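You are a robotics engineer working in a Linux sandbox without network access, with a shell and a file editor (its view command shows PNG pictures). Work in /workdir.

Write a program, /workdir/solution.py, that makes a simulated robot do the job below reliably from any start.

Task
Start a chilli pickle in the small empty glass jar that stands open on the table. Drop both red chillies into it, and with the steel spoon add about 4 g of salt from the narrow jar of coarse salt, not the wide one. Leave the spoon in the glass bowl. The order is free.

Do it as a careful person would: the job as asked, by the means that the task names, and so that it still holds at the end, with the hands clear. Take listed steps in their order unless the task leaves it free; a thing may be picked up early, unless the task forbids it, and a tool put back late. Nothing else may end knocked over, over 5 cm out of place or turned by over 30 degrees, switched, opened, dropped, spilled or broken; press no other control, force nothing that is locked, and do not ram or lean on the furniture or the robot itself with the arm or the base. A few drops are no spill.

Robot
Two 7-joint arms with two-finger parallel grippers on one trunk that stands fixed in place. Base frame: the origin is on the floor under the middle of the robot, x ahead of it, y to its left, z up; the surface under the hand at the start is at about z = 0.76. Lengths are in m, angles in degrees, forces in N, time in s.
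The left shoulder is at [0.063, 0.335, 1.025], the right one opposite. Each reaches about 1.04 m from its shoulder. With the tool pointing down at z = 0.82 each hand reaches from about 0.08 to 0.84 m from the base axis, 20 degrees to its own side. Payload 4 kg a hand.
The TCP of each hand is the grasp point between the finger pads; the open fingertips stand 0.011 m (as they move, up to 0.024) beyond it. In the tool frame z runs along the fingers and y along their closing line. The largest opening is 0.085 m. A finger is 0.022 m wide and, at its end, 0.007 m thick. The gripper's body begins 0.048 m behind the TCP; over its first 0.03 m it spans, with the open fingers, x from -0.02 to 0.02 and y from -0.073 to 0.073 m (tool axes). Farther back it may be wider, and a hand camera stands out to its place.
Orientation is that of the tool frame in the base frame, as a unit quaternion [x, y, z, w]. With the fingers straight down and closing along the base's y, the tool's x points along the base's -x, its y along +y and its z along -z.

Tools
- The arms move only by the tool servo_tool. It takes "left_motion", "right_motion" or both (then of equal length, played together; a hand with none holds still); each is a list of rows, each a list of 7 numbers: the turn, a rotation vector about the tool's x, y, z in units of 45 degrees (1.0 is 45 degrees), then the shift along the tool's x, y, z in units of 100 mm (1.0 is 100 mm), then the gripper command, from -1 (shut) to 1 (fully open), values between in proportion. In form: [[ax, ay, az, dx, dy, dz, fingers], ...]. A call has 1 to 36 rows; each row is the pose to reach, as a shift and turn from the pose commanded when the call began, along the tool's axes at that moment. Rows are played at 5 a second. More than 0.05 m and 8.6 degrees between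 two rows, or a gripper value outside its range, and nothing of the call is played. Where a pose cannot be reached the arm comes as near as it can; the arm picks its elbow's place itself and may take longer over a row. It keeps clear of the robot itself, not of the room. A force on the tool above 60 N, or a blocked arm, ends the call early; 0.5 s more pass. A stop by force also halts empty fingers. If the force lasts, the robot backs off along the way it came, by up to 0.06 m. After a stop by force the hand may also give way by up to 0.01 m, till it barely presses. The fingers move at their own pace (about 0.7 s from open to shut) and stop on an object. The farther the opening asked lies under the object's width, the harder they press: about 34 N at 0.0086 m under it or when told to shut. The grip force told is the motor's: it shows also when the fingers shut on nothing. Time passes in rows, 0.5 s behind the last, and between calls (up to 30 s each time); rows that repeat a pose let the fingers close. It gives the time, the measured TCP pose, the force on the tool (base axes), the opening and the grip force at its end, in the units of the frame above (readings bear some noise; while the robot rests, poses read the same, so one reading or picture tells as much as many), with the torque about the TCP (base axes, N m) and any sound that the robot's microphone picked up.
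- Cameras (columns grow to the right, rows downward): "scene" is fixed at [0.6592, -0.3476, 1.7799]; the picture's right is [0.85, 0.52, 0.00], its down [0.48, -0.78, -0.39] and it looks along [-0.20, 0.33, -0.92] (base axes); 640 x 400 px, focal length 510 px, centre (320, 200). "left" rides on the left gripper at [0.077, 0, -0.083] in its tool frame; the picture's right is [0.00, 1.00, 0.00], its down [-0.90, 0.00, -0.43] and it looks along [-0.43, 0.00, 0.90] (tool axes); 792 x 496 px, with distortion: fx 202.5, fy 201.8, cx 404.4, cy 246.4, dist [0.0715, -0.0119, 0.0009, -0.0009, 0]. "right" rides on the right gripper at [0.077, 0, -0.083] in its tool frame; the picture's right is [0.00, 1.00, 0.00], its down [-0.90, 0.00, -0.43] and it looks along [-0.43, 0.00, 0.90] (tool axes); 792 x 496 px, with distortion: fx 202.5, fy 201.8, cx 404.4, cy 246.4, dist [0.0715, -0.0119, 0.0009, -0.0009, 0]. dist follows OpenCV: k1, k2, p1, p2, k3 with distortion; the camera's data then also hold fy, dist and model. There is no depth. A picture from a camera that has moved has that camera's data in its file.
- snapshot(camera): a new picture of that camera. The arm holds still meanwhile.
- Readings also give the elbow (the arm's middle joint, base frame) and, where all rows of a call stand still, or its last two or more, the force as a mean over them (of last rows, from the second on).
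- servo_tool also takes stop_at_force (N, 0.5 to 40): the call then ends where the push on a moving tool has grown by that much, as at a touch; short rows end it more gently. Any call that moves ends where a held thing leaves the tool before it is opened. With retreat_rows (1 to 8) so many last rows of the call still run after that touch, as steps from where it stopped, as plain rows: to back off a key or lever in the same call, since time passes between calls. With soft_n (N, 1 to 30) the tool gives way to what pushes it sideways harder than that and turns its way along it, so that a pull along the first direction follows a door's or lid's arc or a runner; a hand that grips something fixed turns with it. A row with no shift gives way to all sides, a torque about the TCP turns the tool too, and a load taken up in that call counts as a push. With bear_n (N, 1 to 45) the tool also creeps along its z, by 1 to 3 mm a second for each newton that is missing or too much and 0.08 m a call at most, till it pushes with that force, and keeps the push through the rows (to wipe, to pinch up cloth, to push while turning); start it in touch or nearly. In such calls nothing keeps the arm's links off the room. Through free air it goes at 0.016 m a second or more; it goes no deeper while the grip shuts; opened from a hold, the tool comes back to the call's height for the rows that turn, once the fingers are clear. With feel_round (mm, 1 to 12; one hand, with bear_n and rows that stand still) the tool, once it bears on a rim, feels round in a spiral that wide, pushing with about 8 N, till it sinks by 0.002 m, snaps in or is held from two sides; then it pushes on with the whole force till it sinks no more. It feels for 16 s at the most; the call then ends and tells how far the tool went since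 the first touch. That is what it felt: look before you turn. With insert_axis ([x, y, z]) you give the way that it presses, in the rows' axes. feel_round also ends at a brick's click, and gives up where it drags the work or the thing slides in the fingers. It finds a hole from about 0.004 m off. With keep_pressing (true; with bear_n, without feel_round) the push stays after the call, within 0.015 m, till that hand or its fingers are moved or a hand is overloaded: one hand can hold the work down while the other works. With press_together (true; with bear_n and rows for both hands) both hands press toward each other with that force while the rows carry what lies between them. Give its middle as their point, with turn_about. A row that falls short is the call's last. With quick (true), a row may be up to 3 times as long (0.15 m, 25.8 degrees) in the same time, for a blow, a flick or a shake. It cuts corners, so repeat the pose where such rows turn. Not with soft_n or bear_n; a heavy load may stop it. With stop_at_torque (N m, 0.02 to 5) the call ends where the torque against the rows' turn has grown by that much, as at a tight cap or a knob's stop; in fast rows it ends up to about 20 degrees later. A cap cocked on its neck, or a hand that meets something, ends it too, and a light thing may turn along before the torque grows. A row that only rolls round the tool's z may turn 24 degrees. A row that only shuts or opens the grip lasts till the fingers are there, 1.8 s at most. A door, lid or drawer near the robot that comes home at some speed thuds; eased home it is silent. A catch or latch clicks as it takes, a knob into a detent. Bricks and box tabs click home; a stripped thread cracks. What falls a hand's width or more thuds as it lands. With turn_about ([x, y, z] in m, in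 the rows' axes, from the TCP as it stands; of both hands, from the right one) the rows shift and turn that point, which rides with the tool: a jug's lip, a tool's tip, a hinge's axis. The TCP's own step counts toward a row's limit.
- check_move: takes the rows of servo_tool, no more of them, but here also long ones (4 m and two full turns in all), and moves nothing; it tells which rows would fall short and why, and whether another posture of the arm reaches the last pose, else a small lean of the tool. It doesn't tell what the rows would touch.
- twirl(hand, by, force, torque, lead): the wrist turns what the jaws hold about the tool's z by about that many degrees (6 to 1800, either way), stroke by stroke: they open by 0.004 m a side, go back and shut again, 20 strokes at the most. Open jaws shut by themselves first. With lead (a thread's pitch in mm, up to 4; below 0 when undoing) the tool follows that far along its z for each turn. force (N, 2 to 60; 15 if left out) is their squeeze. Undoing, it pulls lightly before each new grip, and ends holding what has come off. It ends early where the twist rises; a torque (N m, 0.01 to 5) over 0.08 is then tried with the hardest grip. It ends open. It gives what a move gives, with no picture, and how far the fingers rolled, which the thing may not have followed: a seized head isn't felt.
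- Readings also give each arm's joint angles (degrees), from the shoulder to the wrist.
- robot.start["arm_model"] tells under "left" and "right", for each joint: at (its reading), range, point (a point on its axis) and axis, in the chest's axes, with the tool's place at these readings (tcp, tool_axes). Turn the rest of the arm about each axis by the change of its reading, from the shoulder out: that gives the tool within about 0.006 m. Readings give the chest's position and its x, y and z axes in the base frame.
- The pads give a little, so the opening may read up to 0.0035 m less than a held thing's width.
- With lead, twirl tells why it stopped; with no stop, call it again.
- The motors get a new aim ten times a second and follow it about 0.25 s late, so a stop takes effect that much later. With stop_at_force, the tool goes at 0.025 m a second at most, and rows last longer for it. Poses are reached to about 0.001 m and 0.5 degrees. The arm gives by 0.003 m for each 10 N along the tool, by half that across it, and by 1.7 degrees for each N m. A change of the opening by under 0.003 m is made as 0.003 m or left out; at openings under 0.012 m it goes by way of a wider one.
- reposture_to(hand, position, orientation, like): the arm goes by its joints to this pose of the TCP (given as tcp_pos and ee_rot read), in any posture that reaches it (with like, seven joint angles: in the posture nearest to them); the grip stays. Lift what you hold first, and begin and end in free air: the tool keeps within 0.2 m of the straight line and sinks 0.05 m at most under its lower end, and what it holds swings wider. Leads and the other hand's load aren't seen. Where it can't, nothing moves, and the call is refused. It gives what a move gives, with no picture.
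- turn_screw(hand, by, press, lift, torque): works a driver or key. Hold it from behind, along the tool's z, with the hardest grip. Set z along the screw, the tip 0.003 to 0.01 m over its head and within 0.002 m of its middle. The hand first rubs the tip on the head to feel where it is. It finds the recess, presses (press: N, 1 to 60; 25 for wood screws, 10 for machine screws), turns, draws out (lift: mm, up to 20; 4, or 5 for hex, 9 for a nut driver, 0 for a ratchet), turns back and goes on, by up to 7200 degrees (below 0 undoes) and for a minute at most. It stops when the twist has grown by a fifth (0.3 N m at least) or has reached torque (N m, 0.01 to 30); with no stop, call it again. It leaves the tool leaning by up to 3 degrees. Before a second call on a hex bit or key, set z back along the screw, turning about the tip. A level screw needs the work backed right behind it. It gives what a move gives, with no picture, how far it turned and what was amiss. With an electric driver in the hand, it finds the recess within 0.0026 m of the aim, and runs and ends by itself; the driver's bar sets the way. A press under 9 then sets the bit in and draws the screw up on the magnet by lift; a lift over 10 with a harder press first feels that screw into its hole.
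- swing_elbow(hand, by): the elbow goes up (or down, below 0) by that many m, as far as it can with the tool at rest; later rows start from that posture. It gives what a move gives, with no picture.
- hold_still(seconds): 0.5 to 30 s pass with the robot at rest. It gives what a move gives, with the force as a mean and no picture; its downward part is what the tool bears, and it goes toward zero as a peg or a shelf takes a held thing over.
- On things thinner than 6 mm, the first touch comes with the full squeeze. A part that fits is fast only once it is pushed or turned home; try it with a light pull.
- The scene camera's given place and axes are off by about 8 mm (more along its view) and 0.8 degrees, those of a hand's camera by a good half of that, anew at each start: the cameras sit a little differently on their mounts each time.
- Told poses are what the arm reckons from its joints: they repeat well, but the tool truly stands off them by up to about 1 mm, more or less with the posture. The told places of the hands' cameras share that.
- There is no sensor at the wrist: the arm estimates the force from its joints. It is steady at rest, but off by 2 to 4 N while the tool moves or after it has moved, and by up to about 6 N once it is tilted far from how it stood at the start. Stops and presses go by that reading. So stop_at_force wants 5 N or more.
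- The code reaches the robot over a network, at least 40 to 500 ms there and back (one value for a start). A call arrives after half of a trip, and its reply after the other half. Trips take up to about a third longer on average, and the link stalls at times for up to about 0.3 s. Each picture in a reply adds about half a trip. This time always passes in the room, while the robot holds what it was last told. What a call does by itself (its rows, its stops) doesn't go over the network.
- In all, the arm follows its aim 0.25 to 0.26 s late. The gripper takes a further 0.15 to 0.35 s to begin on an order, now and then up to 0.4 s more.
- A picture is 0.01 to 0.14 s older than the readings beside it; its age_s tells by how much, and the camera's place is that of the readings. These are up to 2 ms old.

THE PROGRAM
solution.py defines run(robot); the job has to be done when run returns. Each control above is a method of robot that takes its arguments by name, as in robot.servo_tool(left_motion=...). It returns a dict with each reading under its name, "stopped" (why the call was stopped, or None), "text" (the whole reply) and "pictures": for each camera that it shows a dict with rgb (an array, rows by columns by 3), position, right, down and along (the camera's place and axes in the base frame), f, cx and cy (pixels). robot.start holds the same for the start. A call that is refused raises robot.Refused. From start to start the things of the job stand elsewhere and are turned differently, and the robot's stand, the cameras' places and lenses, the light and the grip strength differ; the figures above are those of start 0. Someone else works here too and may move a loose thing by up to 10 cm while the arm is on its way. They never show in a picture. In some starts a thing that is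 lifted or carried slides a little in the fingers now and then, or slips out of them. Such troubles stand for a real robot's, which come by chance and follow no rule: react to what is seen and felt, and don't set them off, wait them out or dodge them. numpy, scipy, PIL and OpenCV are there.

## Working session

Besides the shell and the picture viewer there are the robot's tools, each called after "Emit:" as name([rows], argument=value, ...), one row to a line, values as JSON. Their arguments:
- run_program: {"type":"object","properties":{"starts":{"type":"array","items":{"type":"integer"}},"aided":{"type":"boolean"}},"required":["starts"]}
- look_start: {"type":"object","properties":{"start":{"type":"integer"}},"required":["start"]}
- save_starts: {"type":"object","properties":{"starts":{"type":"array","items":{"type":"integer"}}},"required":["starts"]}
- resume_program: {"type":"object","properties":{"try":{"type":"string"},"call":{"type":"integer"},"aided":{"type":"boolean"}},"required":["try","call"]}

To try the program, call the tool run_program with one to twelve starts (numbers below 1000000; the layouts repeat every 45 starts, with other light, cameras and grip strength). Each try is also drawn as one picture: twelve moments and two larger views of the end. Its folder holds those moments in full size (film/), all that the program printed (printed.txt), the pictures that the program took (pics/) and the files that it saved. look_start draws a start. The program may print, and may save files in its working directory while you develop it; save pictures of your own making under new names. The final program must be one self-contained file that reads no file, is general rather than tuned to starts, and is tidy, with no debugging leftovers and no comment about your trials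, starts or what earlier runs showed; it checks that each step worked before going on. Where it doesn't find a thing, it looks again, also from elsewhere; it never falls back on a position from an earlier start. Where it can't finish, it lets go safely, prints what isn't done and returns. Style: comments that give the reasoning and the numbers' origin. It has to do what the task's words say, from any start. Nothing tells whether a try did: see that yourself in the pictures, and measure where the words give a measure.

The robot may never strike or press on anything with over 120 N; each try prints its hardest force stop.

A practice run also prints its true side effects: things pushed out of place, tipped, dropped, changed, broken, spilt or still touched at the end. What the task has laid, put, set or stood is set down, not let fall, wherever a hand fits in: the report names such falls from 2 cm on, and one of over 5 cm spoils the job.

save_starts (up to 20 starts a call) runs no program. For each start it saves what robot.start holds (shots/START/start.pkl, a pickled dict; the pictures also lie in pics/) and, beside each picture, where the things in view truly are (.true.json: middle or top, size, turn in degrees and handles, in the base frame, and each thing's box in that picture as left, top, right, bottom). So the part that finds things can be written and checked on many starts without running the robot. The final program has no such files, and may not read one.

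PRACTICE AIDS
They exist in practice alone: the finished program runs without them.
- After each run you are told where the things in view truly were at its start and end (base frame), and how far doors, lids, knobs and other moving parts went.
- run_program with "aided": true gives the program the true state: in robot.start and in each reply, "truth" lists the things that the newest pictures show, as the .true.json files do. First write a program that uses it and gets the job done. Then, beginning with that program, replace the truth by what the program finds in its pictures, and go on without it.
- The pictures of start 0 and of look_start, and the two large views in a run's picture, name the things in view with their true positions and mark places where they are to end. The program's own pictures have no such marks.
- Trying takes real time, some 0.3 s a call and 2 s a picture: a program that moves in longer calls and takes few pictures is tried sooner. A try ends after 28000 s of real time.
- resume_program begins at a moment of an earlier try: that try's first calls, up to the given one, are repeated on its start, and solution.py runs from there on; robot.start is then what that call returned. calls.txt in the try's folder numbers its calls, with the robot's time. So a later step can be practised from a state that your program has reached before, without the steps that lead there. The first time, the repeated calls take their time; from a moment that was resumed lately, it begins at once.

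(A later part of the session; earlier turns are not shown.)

```bash
cd /workdir && ls && ls runs | tail -12 && wc -l src/*.py
```

```text
__pycache__
dev
exp
pics
runs
shots
solution.py
src
src_019
src_020
src_021
src_edge
start0
view
021_start29
021_start4
021_start47
021_start6
022_start18
022_start23
022_start4
022_start5
023_start20
023_start23
023_start47
023_start5
    97 src/10_geometry.py
   179 src/20_camera.py
   355 src/30_arms.py
   110 src/40_seeing.py
   110 src/45_spoon.py
    58 src/47_jar.py
    95 src/48_salt.py
   243 src/60_job.py
   497 src/70_salt.py
   325 src/80_chillies.py
    16 src/90_run.py
  2085 total
```

```bash
cd /workdir && cat exp/foot2.py; for s in 23 5 20 47; do echo "=== $s"; cat runs/023_start$s/log.txt | cut -c1-260 | head -80; done
```

```text
def run(robot):
    job = self = Job(robot); name = "empty jar"
    job.insist(job.look_around)
    hand = self.nearest_hand(name)
    def survey(tag):
        pictures = self.look_down_on_jar(hand); rim = self.places[name]
        grains, things = litter_round_jar(pictures, rim)
        near = grains[np.linalg.norm(grains - rim, axis=1) < 0.07]
        DEBUG(tag, ((near - rim)[:, :2] * 1000).round().tolist(), TRUTH(name), self.now['time_s'])
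        return rim, grains, things
    def watch(n):
        for k in range(n):
            job.now = job.robot.hold_still(seconds=2); job.picture(hand); DEBUG('   later', [(t['centre'], t['yaw'], t['tilt']) for t in _last['truth'] if t['name'] == name])
    def pinch_rim(ends):
        def options(rim):
            return [(p, keys + [shifted(keys[-1], (e - rim) * [1, 1, 0]) for e in ends]) for p, keys in self.rim_options(hand, name, rim)]
        index, _ = self.come_to(hand, name, options, opening=0.056, skip=(name,))
        rim = self.places[name]; _, over, grip, *on = options(rim)[index][1]
        self.go(hand, over, step=0.025); self.move(hand, grip, step=0.005, stop_at_force=8)
        self.grasp(hand, name, (0.0012, 0.012), inverse(grip) @ pose(rim), [])
        return grip, on[0]
    def tell(t):
        TAG(t); job.picture(hand); DEBUG('  ', t, [(t['centre'], t['yaw'], t['tilt']) for t in _last['truth'] if t['name'] == name], self.tool(hand)[:3, 3].round(4), self.now[hand + '_contact_force'])
    def leave():
        self.release(hand, 0.056); self.note(name, carry(self.tool(hand), self.in_hand[hand][:3, 3]))
        self.go(hand, shifted(back(self.aim[hand], 0.03), 0.09 * UP), step=0.025)
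    rim, grains, things = survey('first')
    home = rim
    spots = Grid.around(rim, 0.13, 0.002).points(rim[2]).reshape(-1, 3)
    walls = [circle((x, y, rim[2]), radius + 0.015) for n, (x, y, radius, _) in self.room.glass.items() if n != name]
    things = cKDTree(np.vstack([things, *walls, rim + UP]))
    room = np.min([things.query(rim + share * (spots - rim))[0] for share in (0.6, 0.8, 1)], 0)
    clean = cKDTree(grains).query(spots)[0]
    cost = np.linalg.norm(spots - rim, axis=1) + 5 * np.maximum(0, 0.05 - clean) + 5 * np.maximum(0, 0.055 - room) + 5 * np.maximum(0, 0.07 - np.linalg.norm(spots - rim, axis=1))
    spot = spots[np.argmin(cost)]; DEBUG('   spot', (spot - rim).round(3), clean[np.argmin(cost)].round(3), room[np.argmin(cost)].round(3))
    grip, down = pinch_rim([spot]); tell('gripped')
    self.go(hand, shifted(grip, 0.018 * UP), step=0.012); tell('lifted')
    self.go(hand, shifted(down, 0.018 * UP), step=0.012); tell('aside')
    self.move(hand, shifted(down, 0.004 * UP), step=0.007); self.move(hand, down, step=0.002, stop_at_force=8); tell('set')
    leave(); survey('at spot'); watch(1)
    grip, on = pinch_rim([home]); tell('gripped')
    self.move(hand, shifted(grip, -0.002 * UP)); tell('pressed')
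    self.move(hand, shifted(on, -0.002 * UP), step=0.005); tell('slid')
    self.move(hand, on)
    leave(); survey('back'); watch(2)
=== 23
      pic 0 left 0.0  ['__init__', '__init__', '__init__']
      pic 1 right 0.0  ['__init__', '__init__', '__init__']
      pic 2 left 5.6  ['look_from', 'survey', 'look_around']
      pic 3 right 11.7  ['look_from', 'survey', 'look_around']
      pic 4 right 14.6  ['look_from', 'survey', 'look_around']
      pic 5 left 17.7  ['look_from', 'survey', 'look_around']
salt jar [0.9654 0.3087 0.8835] 0.49
glass bowl [0.639  0.158  0.8114] 0.49
empty jar [ 0.7927 -0.021   0.878 ] 0.57
   cand [ 0.283 -0.266  0.766] len 0.068 w 0.0108 str 2.34
   cand [ 0.423 -0.105  0.766] len 0.060 w 0.0088 str 2.62
   spoon [5.7387 6.9571 0.0579 0.0011] 0.47
      pic 6 right 31.3  ['view', 'still_there', 'come_to']
   check empty jar [ 0.7929 -0.0207  0.878 ] [0.0002 0.0002 0.    ] 0.78 dip 67 [[0.792, -0.021, 0.819]]
      pic 7 right 33.1 down ['look_down_on_jar', 'survey', 'run']
      pic 8 right 36.0 down ['look_down_on_jar', 'survey', 'run']
      pic 9 right 37.8 down ['look_down_on_jar', 'survey', 'run']
first [[-52.0, -1.0], [8.0, -68.0], [11.0, -17.0], [12.0, 39.0], [29.0, 3.0], [35.0, -15.0]] [[0.792, -0.021, 0.819]] 37.8
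   spot [-0.032  0.066  0.   ] 0.049 0.086
      pic 10 right 41.6  ['view', 'still_there', 'come_to']
   check empty jar [ 0.7928 -0.0216  0.878 ] [-0.0001 -0.0008  0.    ] 0.73 dip 77 [[0.792, -0.021, 0.819]]
   grasp right empty jar 0.0053 20.2 [-2.7, -1.2, -0.8] 48.4
      pic 11 right 48.4 gripped ['tell', 'run', '<module>']
   gripped [([0.792, -0.021, 0.82], 153.0, 2)] [ 0.7983 -0.0564  0.8892] [-2.7, -1.2, -0.8]
      pic 12 right 50.2 lifted ['tell', 'run', '<module>']
   lifted [([0.792, -0.022, 0.837], 153.0, 1)] [ 0.7979 -0.0567  0.9069] [-1.2, -2.1, -3.0]
      pic 13 right 53.0 aside ['tell', 'run', '<module>']
   aside [([0.76, 0.045, 0.837], 153.0, 1)] [0.7664 0.0107 0.9069] [-2.0, -1.0, -2.6]
      pic 14 right 56.6 set ['tell', 'run', '<module>']
   set [([0.76, 0.044, 0.82], 153.0, 1)] [0.7666 0.0103 0.8895] [-1.0, -0.6, -2.4]
      pic 15 right 62.6  ['view', 'still_there', 'come_to']
   check empty jar [0.7666 0.0467 0.878 ] [0.0054 0.0011 0.0001] 0.09 dip 67 [[0.776, 0.12, 0.819]]
   wider [0.7175 0.0888 0.878 ] 0.14
      pic 16 right 64.7  ['view', 'find_again', 'come_to']
      pic 17 right 66.5  ['view', 'find_again', 'come_to']
   again empty jar [ 0.4813 -0.2344  0.    ] 0.0 [[0.776, 0.12, 0.819]]
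      pic 18 right 69.4  ['view', 'find_again', 'come_to']
   again empty jar [0.777  0.1206 0.    ] 0.58 [[0.776, 0.12, 0.819]]
      pic 19 right 71.9  ['view', 'still_there', 'come_to']
   check empty jar [0.7766 0.1205 0.878 ] [-0.0007 -0.0003  0.    ] 0.79 dip 67 [[0.776, 0.12, 0.819]]
      pic 20 right 74.0 down ['look_down_on_jar', 'survey', 'run']
      pic 21 right 76.0 down ['look_down_on_jar', 'survey', 'run']
      pic 22 right 77.9 down ['look_down_on_jar', 'survey', 'run']
at spot [[23.0, -36.0]] [[0.776, 0.12, 0.819]] 77.9
      pic 23 right 82.9  ['watch', 'run', '<module>']
   later [([0.776, 0.12, 0.819], 149.0, 0)]
      pic 24 right 85.1  ['view', 'still_there', 'come_to']
   check empty jar [0.7772 0.12   0.878 ] [ 0.0006 -0.0006  0.    ] 0.75 dip 77 [[0.776, 0.12, 0.819]]
   grasp right empty jar 0.0057 20.3 [-1.0, -1.0, 0.1] 91.3
      pic 25 right 91.3 gripped ['tell', 'run', '<module>']
   gripped [([0.777, 0.12, 0.819], 148.0, 1)] [0.788 0.086 0.889] [-1.0, -1.0, 0.1]
      pic 26 right 92.9 pressed ['tell', 'run', '<module>']
   pressed [([0.777, 0.12, 0.819], 148.0, 1)] [0.788  0.0861 0.8889] [-1.7, -1.4, 2.5]
      pic 27 right 100.2 slid ['tell', 'run', '<module>']
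   slid [([0.79, -0.012, 0.823], 148.0, 10)] [ 0.8041 -0.0546  0.8869] [-0.1, 2.0, -1.4]
      pic 28 right 108.7  ['view', 'still_there', 'come_to']
   check empty jar [ 0.7819 -0.0159  0.878 ] [-0.0114  0.0046 -0.0005] 0.13 dip 67 [[0.778, -0.016, 0.819]]
   wider [ 0.7796 -0.0153  0.878 ] 0.77
      pic 29 right 108.7  ['view', 'still_there', 'come_to']
   check empty jar [ 0.7792 -0.0153  0.878 ] [-0.0004 -0.0001  0.    ] 0.78 dip 70 [[0.778, -0.016, 0.819]]
      pic 30 right 111.8 down ['look_down_on_jar', 'survey', 'run']
      pic 31 right 113.8 down ['look_down_on_jar', 'survey', 'run']
      pic 32 right 115.9 down ['look_down_on_jar', 'survey', 'run']
back [[-59.0, -10.0], [-42.0, -8.0], [-38.0, -18.0], [-21.0, -38.0], [37.0, 31.0], [51.0, -25.0]] [[0.766, -0.011, 0.819]] 115.9
      pic 33 right 120.6  ['watch', 'run', '<module>']
   later [([0.754, -0.007, 0.819], 152.0, 0)]
      pic 34 right 124.0  ['watch', 'run', '<module>']
   later [([0.749, -0.006, 0.819], 153.0, 0)]
=== 5
      pic 0 left 0.0  ['__init__', '__init__', '__init__']
      pic 1 right 0.0  ['__init__', '__init__', '__init__']
      pic 2 left 5.2  ['look_from', 'survey', 'look_around']
      pic 3 right 10.7  ['look_from', 'survey', 'look_around']
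      pic 4 right 13.3  ['look_from', 'survey', 'look_around']
      pic 5 left 16.9  ['look_from', 'survey', 'look_around']
salt jar [0.8175 0.2278 0.8835] 0.54
glass bowl [0.6886 0.1069 0.8114] 0.48
empty jar [ 0.8708 -0.0739  0.878 ] 0.54
   cand [ 0.332 -0.128  0.766] len 0.069 w 0.0129 str 2.53
   cand [ 0.398 -0.393  0.766] len 0.064 w 0.0113 str 2.63
   cand [0.795 0.441 0.766] len 0.036 w 0.0189 str 1.74
   spoon [6.7206 6.8909 0.0592 0.0005] 0.52
      pic 6 right 29.7  ['view', 'still_there', 'come_to']
   check empty jar [ 0.8677 -0.0832  0.878 ] [-0.0031 -0.0093  0.    ] 0.05 dip 67 [[0.812, -0.01, 0.819]]
   wider [ 0.8878 -0.0822  0.878 ] 0.14
      pic 7 right 31.5  ['view', 'find_again', 'come_to']
      pic 8 right 33.1  ['view', 'find_again', 'come_to']
   again empty jar [ 0.5908 -0.3539  0.    ] 0.0 [[0.812, -0.012, 0.819]]
      pic 9 right 35.1  ['view', 'find_again', 'come_to']
   again empty jar [ 0.8098 -0.0104  0.    ] 0.46 [[0.81, -0.01, 0.819]]
      pic 10 right 37.6  ['view', 'still_there', 'come_to']
   check empty jar [ 0.8103 -0.0093  0.878 ] [-0.0001  0.0009  0.    ] 0.78 dip 67 [[0.81, -0.009, 0.819]]
      pic 11 right 39.1 down ['look_down_on_jar', 'survey', 'run']
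      pic 12 right 41.7 down ['look_down_on_jar', 'survey', 'run']
      pic 13 right 43.2 down ['look_down_on_jar', 'survey', 'run']
first [[-46.0, -13.0], [-20.0, -64.0], [33.0, 38.0]] [[0.798, 0.007, 0.819]] 43.2
   spot [0.07 0.   0.  ] 0.053 0.121
      pic 14 right 46.5  ['view', 'still_there', 'come_to']
   check empty jar [ 0.7579 -0.0617  0.878 ] [-0.0524 -0.0524  0.    ] -0.0 dip 79 [[0.795, 0.01, 0.819]]
   wider [0.7964 0.0096 0.878 ] 0.68
      pic 15 right 46.5  ['view', 'still_there', 'come_to']
   check empty jar [0.7947 0.0098 0.878 ] [-0.0017  0.0001  0.    ] 0.67 dip 74 [[0.793, 0.011, 0.819]]
   grasp right empty jar 0.0055 19.7 [1.4, 0.5, 1.2] 53.5
      pic 16 right 53.5 gripped ['tell', 'run', '<module>']
   gripped [([0.791, 0.012, 0.821], 164.0, 5)] [ 0.8007 -0.025   0.8897] [1.4, 0.5, 1.2]
      pic 17 right 55.0 lifted ['tell', 'run', '<module>']
   lifted [([0.793, 0.009, 0.836], 164.0, 2)] [ 0.8007 -0.025   0.9065] [0.9, 0.5, -3.4]
      pic 18 right 57.8 aside ['tell', 'run', '<module>']
   aside [([0.878, -0.01, 0.837], 164.0, 1)] [ 0.886  -0.0439  0.9067] [0.6, 1.8, -2.0]
      pic 19 right 60.9 set ['tell', 'run', '<module>']
   set [([0.879, -0.009, 0.82], 164.0, 1)] [ 0.887  -0.0436  0.8902] [2.3, 0.4, -1.2]
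      pic 20 right 66.1  ['view', 'still_there', 'come_to']
   check empty jar [ 0.8692 -0.0077  0.878 ] [-0.0111  0.0013 -0.0006] 0.72 dip 67 [[0.869, -0.008, 0.82]]
      pic 21 right 66.1  ['view', 'still_there', 'come_to']
   check empty jar [ 0.8676 -0.0052  0.878 ] [-0.0016  0.0025  0.    ] 0.73 dip 70 [[0.867, -0.006, 0.82]]
      pic 22 right 68.3 down ['look_down_on_jar', 'survey', 'run']
      pic 23 right 70.2 down ['look_down_on_jar', 'survey', 'run']
      pic 24 right 71.8 down ['look_down_on_jar', 'survey', 'run']
at spot [[-22.0, 36.0], [-10.0, -20.0]] [[0.862, -0.014, 0.819]] 71.8
      pic 25 right 76.4  ['watch', 'run', '<module>']
   later [([0.853, -0.014, 0.82], 159.0, 1)]
      pic 26 right 78.2  ['view', 'still_there', 'come_to']
   check empty jar [0.8691 0.0035 0.878 ] [0.0015 0.0086 0.    ] 0.11 dip 79 [[0.847, -0.004, 0.819]]
   wider [ 0.8459 -0.0055  0.878 ] 0.67
      pic 27 right 78.2  ['view', 'still_there', 'come_to']
   check empty jar [ 0.8564 -0.012   0.878 ] [ 0.0106 -0.0065  0.    ] 0.61 dip 79 [[0.855, -0.009, 0.82]]
      pic 28 right 78.2  ['view', 'still_there', 'come_to']
   check empty jar [ 0.8586 -0.0076  0.878 ] [0.0022 0.0045 0.    ] 0.64 dip 81 [[0.857, -0.006, 0.819]]
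   grasp right empty jar 0.006 21.0 [1.7, 1.1, -0.5] 84.4
      pic 29 right 84.4 gripped ['tell', 'run', '<module>']
   gripped [([0.857, -0.008, 0.82], 144.0, 2)] [ 0.8629 -0.0416  0.8885] [1.7, 1.1, -0.5]
      pic 30 right 86.5 pressed ['tell', 'run', '<module>']
   pressed [([0.857, -0.008, 0.82], 144.0, 2)] [ 0.8634 -0.042   0.8882] [1.3, 1.6, 2.9]
      pic 31 right 89.6 slid ['tell', 'run', '<module>']
   slid [([0.81, -0.01, 0.819], 143.0, 1)] [ 0.8151 -0.0439  0.8883] [3.8, 1.8, 2.1]
      pic 32 right 96.7  ['view', 'still_there', 'come_to']
   check empty jar [ 0.8197 -0.0142  0.878 ] [ 0.0091 -0.0052 -0.0004] 0.78 dip 66 [[0.821, -0.014, 0.819]]
      pic 33 right 96.7  ['view', 'still_there', 'come_to']
   check empty jar [ 0.8263 -0.0179  0.878 ] [ 0.0066 -0.0038  0.    ] 0.74 dip 64 [[0.827, -0.016, 0.819]]
      pic 34 right 96.7  ['view', 'still_there', 'come_to']
   check empty jar [ 0.832  -0.0139  0.878 ] [0.0056 0.004  0.    ] 0.74 dip 62 [[0.833, -0.014, 0.82]]
      pic 35 right 99.1 down ['look_down_on_jar', 'survey', 'run']
      pic 36 right 101.6 down ['look_down_on_jar', 'survey', 'run']
      pic 37 right 103.1 down ['look_down_on_jar', 'survey', 'run']
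back [[9.0, 52.0], [15.0, -16.0]] [[0.836, -0.039, 0.819]] 103.1
      pic 38 right 107.6  ['watch', 'run', '<module>']
   later [([0.849, -0.049, 0.819], 136.0, 0)]
      pic 39 right 110.8  ['watch', 'run', '<module>']
   later [([0.858, -0.056, 0.819], 137.0, 0)]
=== 20
      pic 0 left 0.0  ['__init__', '__init__', '__init__']
      pic 1 right 0.0  ['__init__', '__init__', '__init__']
      pic 2 left 5.5  ['look_from', 'survey', 'look_around']
      pic 3 right 11.1  ['look_from', 'survey', 'look_around']
      pic 4 right 13.1  ['look_from', 'survey', 'look_around']
      pic 5 left 15.7  ['look_from', 'survey', 'look_around']
salt jar [0.9694 0.1261 0.8835] 0.46
glass bowl [0.6881 0.2071 0.8114] 0.51
empty jar [0.8318 0.0189 0.878 ] 0.5
   cand [0.32  0.078 0.766] len 0.063 w 0.0126 str 2.61
   cand [0.438 0.052 0.766] len 0.064 w 0.0100 str 2.33
   cand [0.799 0.54  0.766] len 0.038 w 0.0152 str 1.65
   spoon [5.6263 6.8099 0.0567 0.0008] 0.4
      pic 6 left 28.7  ['view', 'still_there', 'come_to']
   check empty jar [0.8412 0.0203 0.878 ] [0.0093 0.0014 0.    ] 0.08 dip 67 [[0.843, 0.071, 0.82]]
   wider [0.8407 0.0564 0.878 ] 0.1
      pic 7 left 30.1  ['view', 'find_again', 'come_to']
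      pic 8 left 31.2  ['view', 'find_again', 'come_to']
   again empty jar [ 0.5518 -0.2611  0.    ] -0.0 [[0.838, 0.067, 0.82]]
      pic 9 left 33.0  ['view', 'find_again', 'come_to']
   again empty jar [0.8336 0.0646 0.    ] 0.52 [[0.832, 0.063, 0.82]]
      pic 10 left 35.0  ['view', 'still_there', 'come_to']
   check empty jar [0.8295 0.0632 0.878 ] [-0.0037 -0.0011  0.    ] 0.79 dip 67 [[0.83, 0.063, 0.819]]
      pic 11 left 36.9 down ['look_down_on_jar', 'survey', 'run']
      pic 12 left 39.0 down ['look_down_on_jar', 'survey', 'run']
      pic 13 left 40.1 down ['look_down_on_jar', 'survey', 'run']
first [[-66.0, 15.0], [-40.0, -36.0], [16.0, 68.0], [34.0, 19.0], [49.0, -48.0]] [[0.83, 0.063, 0.819]] 40.1
   spot [-0.034  0.062  0.   ] 0.05 0.055
      pic 14 left 43.2  ['view', 'still_there', 'come_to']
   check empty jar [0.8296 0.0626 0.878 ] [ 0.0001 -0.0006  0.    ] 0.73 dip 76 [[0.83, 0.063, 0.819]]
   grasp left empty jar 0.0059 36.1 [1.1, -0.6, 0.3] 48.6
      pic 15 left 48.6 gripped ['tell', 'run', '<module>']
   gripped [([0.829, 0.062, 0.821], 32.0, 2)] [0.81   0.0325 0.8889] [1.1, -0.6, 0.3]
      pic 16 left 50.5 lifted ['tell', 'run', '<module>']
   lifted [([0.828, 0.062, 0.839], 32.0, 2)] [0.8098 0.0336 0.9065] [1.3, -0.5, -4.0]
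      pic 17 left 52.4 aside ['tell', 'run', '<module>']
   aside [([0.794, 0.124, 0.839], 32.0, 2)] [0.7749 0.0951 0.9065] [2.4, 0.6, -3.5]
      pic 18 left 55.0 set ['tell', 'run', '<module>']
   set [([0.794, 0.124, 0.821], 32.0, 2)] [0.7754 0.0953 0.8881] [0.9, -0.3, -1.0]
      pic 19 left 59.8  ['view', 'still_there', 'come_to']
   check empty jar [0.7951 0.1256 0.878 ] [-0.0008  0.0007  0.0002] 0.79 dip 67 [[0.795, 0.126, 0.819]]
      pic 20 left 61.7 down ['look_down_on_jar', 'survey', 'run']
      pic 21 left 63.7 down ['look_down_on_jar', 'survey', 'run']
      pic 22 left 64.8 down ['look_down_on_jar', 'survey', 'run']
at spot [[-32.0, -48.0], [47.0, 5.0]] [[0.795, 0.126, 0.819]] 64.8
      pic 23 left 68.9  ['watch', 'run', '<module>']
   later [([0.795, 0.126, 0.819], 32.0, 0)]
      pic 24 left 70.5  ['view', 'still_there', 'come_to']
   check empty jar [0.795  0.1254 0.878 ] [-0.     -0.0002  0.    ] 0.72 dip 76 [[0.795, 0.126, 0.819]]
   grasp left empty jar 0.0056 35.5 [0.0, 0.4, 1.1] 76.0
      pic 25 left 76.0 gripped ['tell', 'run', '<module>']
   gripped [([0.794, 0.124, 0.82], 32.0, 2)] [0.7768 0.0937 0.8883] [0.0, 0.4, 1.1]
      pic 26 left 76.8 pressed ['tell', 'run', '<module>']
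   pressed [([0.794, 0.124, 0.82], 32.0, 2)] [0.7768 0.0937 0.8883] [-0.4, 0.5, 2.7]
      pic 27 left 80.5 slid ['tell', 'run', '<module>']
   slid [([0.828, 0.07, 0.823], 32.0, 9)] [0.8105 0.0322 0.8869] [-0.8, 2.4, -0.3]
      pic 28 left 86.1  ['view', 'still_there', 'come_to']
   check empty jar [0.8302 0.0514 0.878 ] [ 0.0004 -0.0112 -0.0003] 0.22 dip 67 [[0.837, 0.042, 0.82]]
   wider [0.8379 0.0425 0.878 ] 0.79
      pic 29 left 86.1  ['view', 'still_there', 'come_to']
   check empty jar [0.8364 0.0414 0.878 ] [-0.0015 -0.0011  0.    ] 0.78 dip 62 [[0.836, 0.041, 0.819]]
      pic 30 left 87.4 down ['look_down_on_jar', 'survey', 'run']
      pic 31 left 89.4 down ['look_down_on_jar', 'survey', 'run']
      pic 32 left 91.2 down ['look_down_on_jar', 'survey', 'run']
back [[-67.0, -16.0], [-57.0, -31.0], [-47.0, -14.0]] [[0.845, 0.034, 0.82]] 91.2
      pic 33 left 95.3  ['watch', 'run', '<module>']
   later [([0.849, 0.025, 0.819], 26.0, 1)]
      pic 34 left 98.0  ['watch', 'run', '<module>']
   later [([0.849, 0.025, 0.819], 26.0, 1)]
=== 47
      pic 0 left 0.0  ['__init__', '__init__', '__init__']
      pic 1 right 0.0  ['__init__', '__init__', '__init__']
      pic 2 left 5.6  ['look_from', 'survey', 'look_around']
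      pic 3 right 12.0  ['look_from', 'survey', 'look_around']
      pic 4 right 14.7  ['look_from', 'survey', 'look_around']
      pic 5 left 18.6  ['look_from', 'survey', 'look_around']
salt jar [0.925  0.1219 0.8835] 0.46
glass bowl [0.6384 0.108  0.8114] 0.46
empty jar [ 0.6862 -0.0627  0.878 ] 0.57
   cand [ 0.273 -0.328  0.766] len 0.065 w 0.0121 str 2.05
   cand [ 0.376 -0.037  0.766] len 0.067 w 0.0108 str 2.14
   spoon [6.5847 7.1178 0.0579 0.0006] 0.4
      pic 6 right 32.1  ['view', 'still_there', 'come_to']
   check empty jar [ 0.6863 -0.0627  0.878 ] [ 0.0001 -0.      0.    ] 0.78 dip 68 [[0.686, -0.063, 0.819]]
      pic 7 right 34.0 down ['look_down_on_jar', 'survey', 'run']
      pic 8 right 36.7 down ['look_down_on_jar', 'survey', 'run']
      pic 9 right 39.3 down ['look_down_on_jar', 'survey', 'run']
first [[-15.0, 12.0], [26.0, 39.0], [34.0, -12.0], [51.0, -9.0], [57.0, -19.0]] [[0.686, -0.063, 0.819]] 39.3
   spot [-0.042 -0.056  0.   ] 0.068 0.084
      pic 10 right 43.9  ['view', 'still_there', 'come_to']
   check empty jar [ 0.6864 -0.0634  0.878 ] [ 0.0001 -0.0006  0.    ] 0.69 dip 79 [[0.686, -0.063, 0.819]]
   grasp right empty jar 0.006 35.7 [-1.8, -1.5, 1.2] 50.2
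      pic 11 right 50.2 gripped ['tell', 'run', '<module>']
   gripped [([0.686, -0.065, 0.82], 108.0, 1)] [ 0.6916 -0.0993  0.8887] [-1.8, -1.5, 1.2]
      pic 12 right 52.1 lifted ['tell', 'run', '<module>']
   lifted [([0.686, -0.064, 0.838], 108.0, 2)] [ 0.6914 -0.0988  0.9071] [-1.7, -1.4, -1.8]
      pic 13 right 54.7 aside ['tell', 'run', '<module>']
   aside [([0.644, -0.118, 0.838], 108.0, 2)] [ 0.6492 -0.1533  0.907 ] [-2.6, -1.4, -1.5]
      pic 14 right 58.4 set ['tell', 'run', '<module>']
   set [([0.644, -0.119, 0.82], 108.0, 2)] [ 0.6494 -0.1539  0.8886] [-1.8, -2.2, -1.4]
      pic 15 right 64.6  ['view', 'still_there', 'come_to']
   check empty jar [ 0.6548 -0.1083  0.878 ] [0.0107 0.0109 0.0006] 0.78 dip 68 [[0.655, -0.109, 0.819]]
      pic 16 right 64.6  ['view', 'still_there', 'come_to']
   check empty jar [ 0.6558 -0.1077  0.878 ] [0.001  0.0006 0.    ] 0.77 dip 63 [[0.655, -0.108, 0.819]]
      pic 17 right 67.9 down ['look_down_on_jar', 'survey', 'run']
      pic 18 right 70.7 down ['look_down_on_jar', 'survey', 'run']
      pic 19 right 72.6 down ['look_down_on_jar', 'survey', 'run']
at spot [[56.0, 15.0]] [[0.668, -0.097, 0.819]] 72.6
      pic 20 right 77.4  ['watch', 'run', '<module>']
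   later [([0.674, -0.092, 0.819], 114.0, 0)]
      pic 21 right 79.4  ['view', 'still_there', 'come_to']
   check empty jar [ 0.667  -0.0961  0.878 ] [0.0112 0.0117 0.    ] 0.05 dip 77 [[0.673, -0.092, 0.819]]
   wider [ 0.674  -0.0912  0.878 ] 0.72
      pic 22 right 79.4  ['view', 'still_there', 'come_to']
   check empty jar [ 0.6752 -0.0905  0.878 ] [0.0012 0.0007 0.    ] 0.74 dip 74 [[0.674, -0.092, 0.819]]
   grasp right empty jar 0.006 36.0 [-2.8, -2.1, -0.3] 87.3
      pic 23 right 87.3 gripped ['tell', 'run', '<module>']
   gripped [([0.674, -0.091, 0.82], 114.0, 2)] [ 0.6541 -0.0626  0.8887] [-2.8, -2.1, -0.3]
      pic 24 right 88.9 pressed ['tell', 'run', '<module>']
   pressed [([0.674, -0.091, 0.82], 114.0, 2)] [ 0.6541 -0.0622  0.8887] [-3.9, -2.7, 2.4]
      pic 25 right 91.6 slid ['tell', 'run', '<module>']
   slid [([0.686, -0.069, 0.822], 114.0, 7)] [ 0.6647 -0.0351  0.8882] [-3.9, -5.6, 2.8]
      pic 26 right 98.7  ['view', 'still_there', 'come_to']
   check empty jar [ 0.691  -0.0637  0.878 ] [0.005  0.0001 0.0002] 0.76 dip 68 [[0.691, -0.066, 0.82]]
      pic 27 right 98.7  ['view', 'still_there', 'come_to']
   check empty jar [ 0.6869 -0.0668  0.878 ] [-0.0041 -0.0031  0.    ] 0.79 dip 66 [[0.686, -0.066, 0.82]]
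      pic 28 right 101.2 down ['look_down_on_jar', 'survey', 'run']
      pic 29 right 103.2 down ['look_down_on_jar', 'survey', 'run']
      pic 30 right 105.2 down ['look_down_on_jar', 'survey', 'run']
back [[28.0, 45.0], [50.0, -5.0], [49.0, -7.0], [52.0, -5.0], [58.0, -15.0]] [[0.686, -0.083, 0.82]] 105.2
      pic 31 right 110.0  ['watch', 'run', '<module>']
   later [([0.697, -0.113, 0.819], 118.0, 1)]
      pic 32 right 113.6  ['watch', 'run', '<module>']
   later [([0.694, -0.118, 0.82], 111.0, 2)]
```

```bash
cd /workdir && ls runs/023_start47 runs/023_start47/pics | head -80; cat dev/devlib.py; cat /tmp/sv4.py
```

```text
runs/023_start47:
calls.txt
film
film.png
log.txt
metas.pkl
moves.txt
pics
printed.txt
solution.py

runs/023_start47/pics:
000_left.json
000_left.png
000_right.json
000_right.png
000_scene.json
000_scene.png
003_left.json
003_left.png
006_right.json
006_right.png
008_right.json
008_right.png
011_left.json
011_left.png
014_right.json
014_right.png
016_right.json
016_right.png
018_right.json
018_right.png
021_right.json
021_right.png
023_right.json
023_right.png
028_right.json
028_right.png
031_right.json
031_right.png
033_right.json
033_right.png
037_right.json
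037_right.png
042_right.json
042_right.png
043_right.json
043_right.png
045_right.json
045_right.png
048_right.json
048_right.png
050_right.json
050_right.png
053_right.json
053_right.png
055_right.json
055_right.png
056_right.json
056_right.png
061_right.json
061_right.png
064_right.json
064_right.png
066_right.json
066_right.png
073_right.json
073_right.png
074_right.json
074_right.png
076_right.json
076_right.png
078_right.json
078_right.png
081_right.json
081_right.png
083_right.json
083_right.png
086_right.json
086_right.png
import glob,json,os,sys,time,pickle
def loadsrc(upto='99'):
    src=''.join(open(f).read() for f in sorted(glob.glob('/workdir/src/*.py')) if os.path.basename(f)[:2]<=upto)
    open('/tmp/_all.py','w').write(src)
    return compile(src,'/tmp/_all.py','exec')
exec(loadsrc()); np.set_printoptions(suppress=True,linewidth=200); DEBUG=print
def new_mounts(): return {n:np.zeros(6) for n in('left','right','scene')}
def loadpic(f,mounts,opening=0.085):
    d=json.load(open(f[:-4]+'.json')); d['rgb']=cv2.imread(f)[:,:,::-1].copy(); n=f[:-4].split('_')[-1]
    p=Picture(d,mounts[n],n,None,opening); p.tool=p.told@inverse(CAM); p.file=f; return p
def draw(im,p,pts,col=(0,255,0),sc=1,off=(0,0)):
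    for u,v in (p.project(pts)-off+0.5)*sc-0.5:
        if abs(u)<1e4 and abs(v)<1e4: cv2.circle(im,(int(round(u)),int(round(v))),1,col,-1)
def zoom(p,box,sc): 
    x0,y0,x1,y1=box; return cv2.resize(p.rgb[y0:y1,x0:x1],None,fx=sc,fy=sc,interpolation=cv2.INTER_CUBIC)
def tile(ims,cols):
    ims=[np.dstack([i]*3) if i.ndim==2 else i for i in ims]
    H=max(i.shape[0] for i in ims); W=max(i.shape[1] for i in ims)
    ims=[cv2.copyMakeBorder(np.ascontiguousarray(i),0,H-i.shape[0],0,W-i.shape[1],0) for i in ims]
    while len(ims)%cols: ims.append(np.zeros_like(ims[0]))
    return np.vstack([np.hstack(ims[i:i+cols]) for i in range(0,len(ims),cols)])
def save(im,f='/workdir/view/a.png'): cv2.imwrite(f,np.clip(im,0,255).astype(np.uint8)[:,:,::-1])
def truth(s):
    th={}
    for c in ['scene','left','right']:
        for t in json.load(open(f'/workdir/shots/{s}/pics/000_{c}.true.json'))['things']:
            th.setdefault((t['name'],tuple(t['centre'])),t)
    return list(th.values())
def tfind(s,name): return [t for t in truth(s) if t['name']==name]
def survey(s,run='009'):
    f=f'/workdir/dev/cache_{run}_{s}.pkl'; m=new_mounts()
    pics=[loadpic(x,m) for x in sorted(glob.glob(f'/workdir/runs/{run}_start{s}/pics/*.png')) if 'scene' not in x][:6]
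    if os.path.exists(f):
        for k,v in pickle.load(open(f,'rb')).items(): m[k][:]=v
    else:
        t=time.time(); n=calibrate(pics,m); print('cal',s,n,round(time.time()-t,1)); pickle.dump(m,open(f,'wb'))
    return pics
CAM=pose((0.077,0,-0.083),Rotation.from_matrix(np.column_stack([[0,1,0],[-.9026,0,-.4305],[-.4305,0,.9026]])).as_matrix())
def runpics(s,run):
    P=survey(s,run); m={p.name:p.mount for p in P}; out={}
    for f in sorted(glob.glob(f'/workdir/runs/{run}_start{s}/pics/*.png')):
        if 'scene' in f: continue
        p=loadpic(f,m); p.tool=p.told@inverse(CAM); out[os.path.basename(f)[:3] if '000' not in os.path.basename(f) else p.name]=p
    return out
def metapics(s,run):
    """pictures of a run that saved metas.pkl, in the order taken"""
    d=f'/workdir/runs/{run}_start{s}'; M=pickle.load(open(d+'/metas.pkl','rb'))
    files=[f for f in sorted(glob.glob(d+'/pics/*.png')) if 'scene' not in f]; out=[]
    for k,m in enumerate(M):
        cand=[f for f in files if f.endswith(m['name']+'.png')]
        f=min(cand,key=lambda f:np.linalg.norm(np.array(json.load(open(f[:-4]+'.json'))['position'])-m['told'][:3,3])>1e-6); files.remove(f)
        p=loadpic(f,{m['name']:(m['mount'] if k>5 else [x for x in M if x['name']==m['name']][-1]['mount']).copy()},m['opening']); p.tool=m['tools'][m['name']]; p.m=m; p.tag=m['tag']; p.k=k; p.s=s; out.append(p)
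    return out
exec(open('/workdir/dev/devlib.py').read())
ims=[]
for a in sys.argv[1:]:
    r,s=a.split(':'); s=int(s)
    P=metapics(s,r)
    c=P[6].m['places']['empty jar']
    g=Grid.around(c,0.1,0.0005); pts=g.points(TABLE)
    def tr(p): return next((np.array(t['centre']) for t in p.m['truth'] or [] if t['name']=='empty jar'),None)
    k=[p.k for p in P if p.tag=='clean']
    L=[P[9],P[k[0]+1],P[k[0]+2],[p for p in P[k[0]:] if p.tag=='down'][2]] if k else P[6:10]
    for p in L:
        im=p.sample(p.rgb,pts).astype(np.float32); im=np.clip(im*220/np.percentile(im,98),0,255).astype(np.uint8).copy()
        cv2.circle(im,(200,200),80,(0,255,0),1)
        if tr(p) is not None: cv2.circle(im,tuple(int(v) for v in g.cell(tr(p))[::-1]),80,(0,255,255),1)
        cv2.putText(im,'%s k%d t%.1f'%(a,p.k,p.m['time']),(5,20),0,0.5,(255,255,0),1); ims.append(im)
save(tile(ims,4))
```

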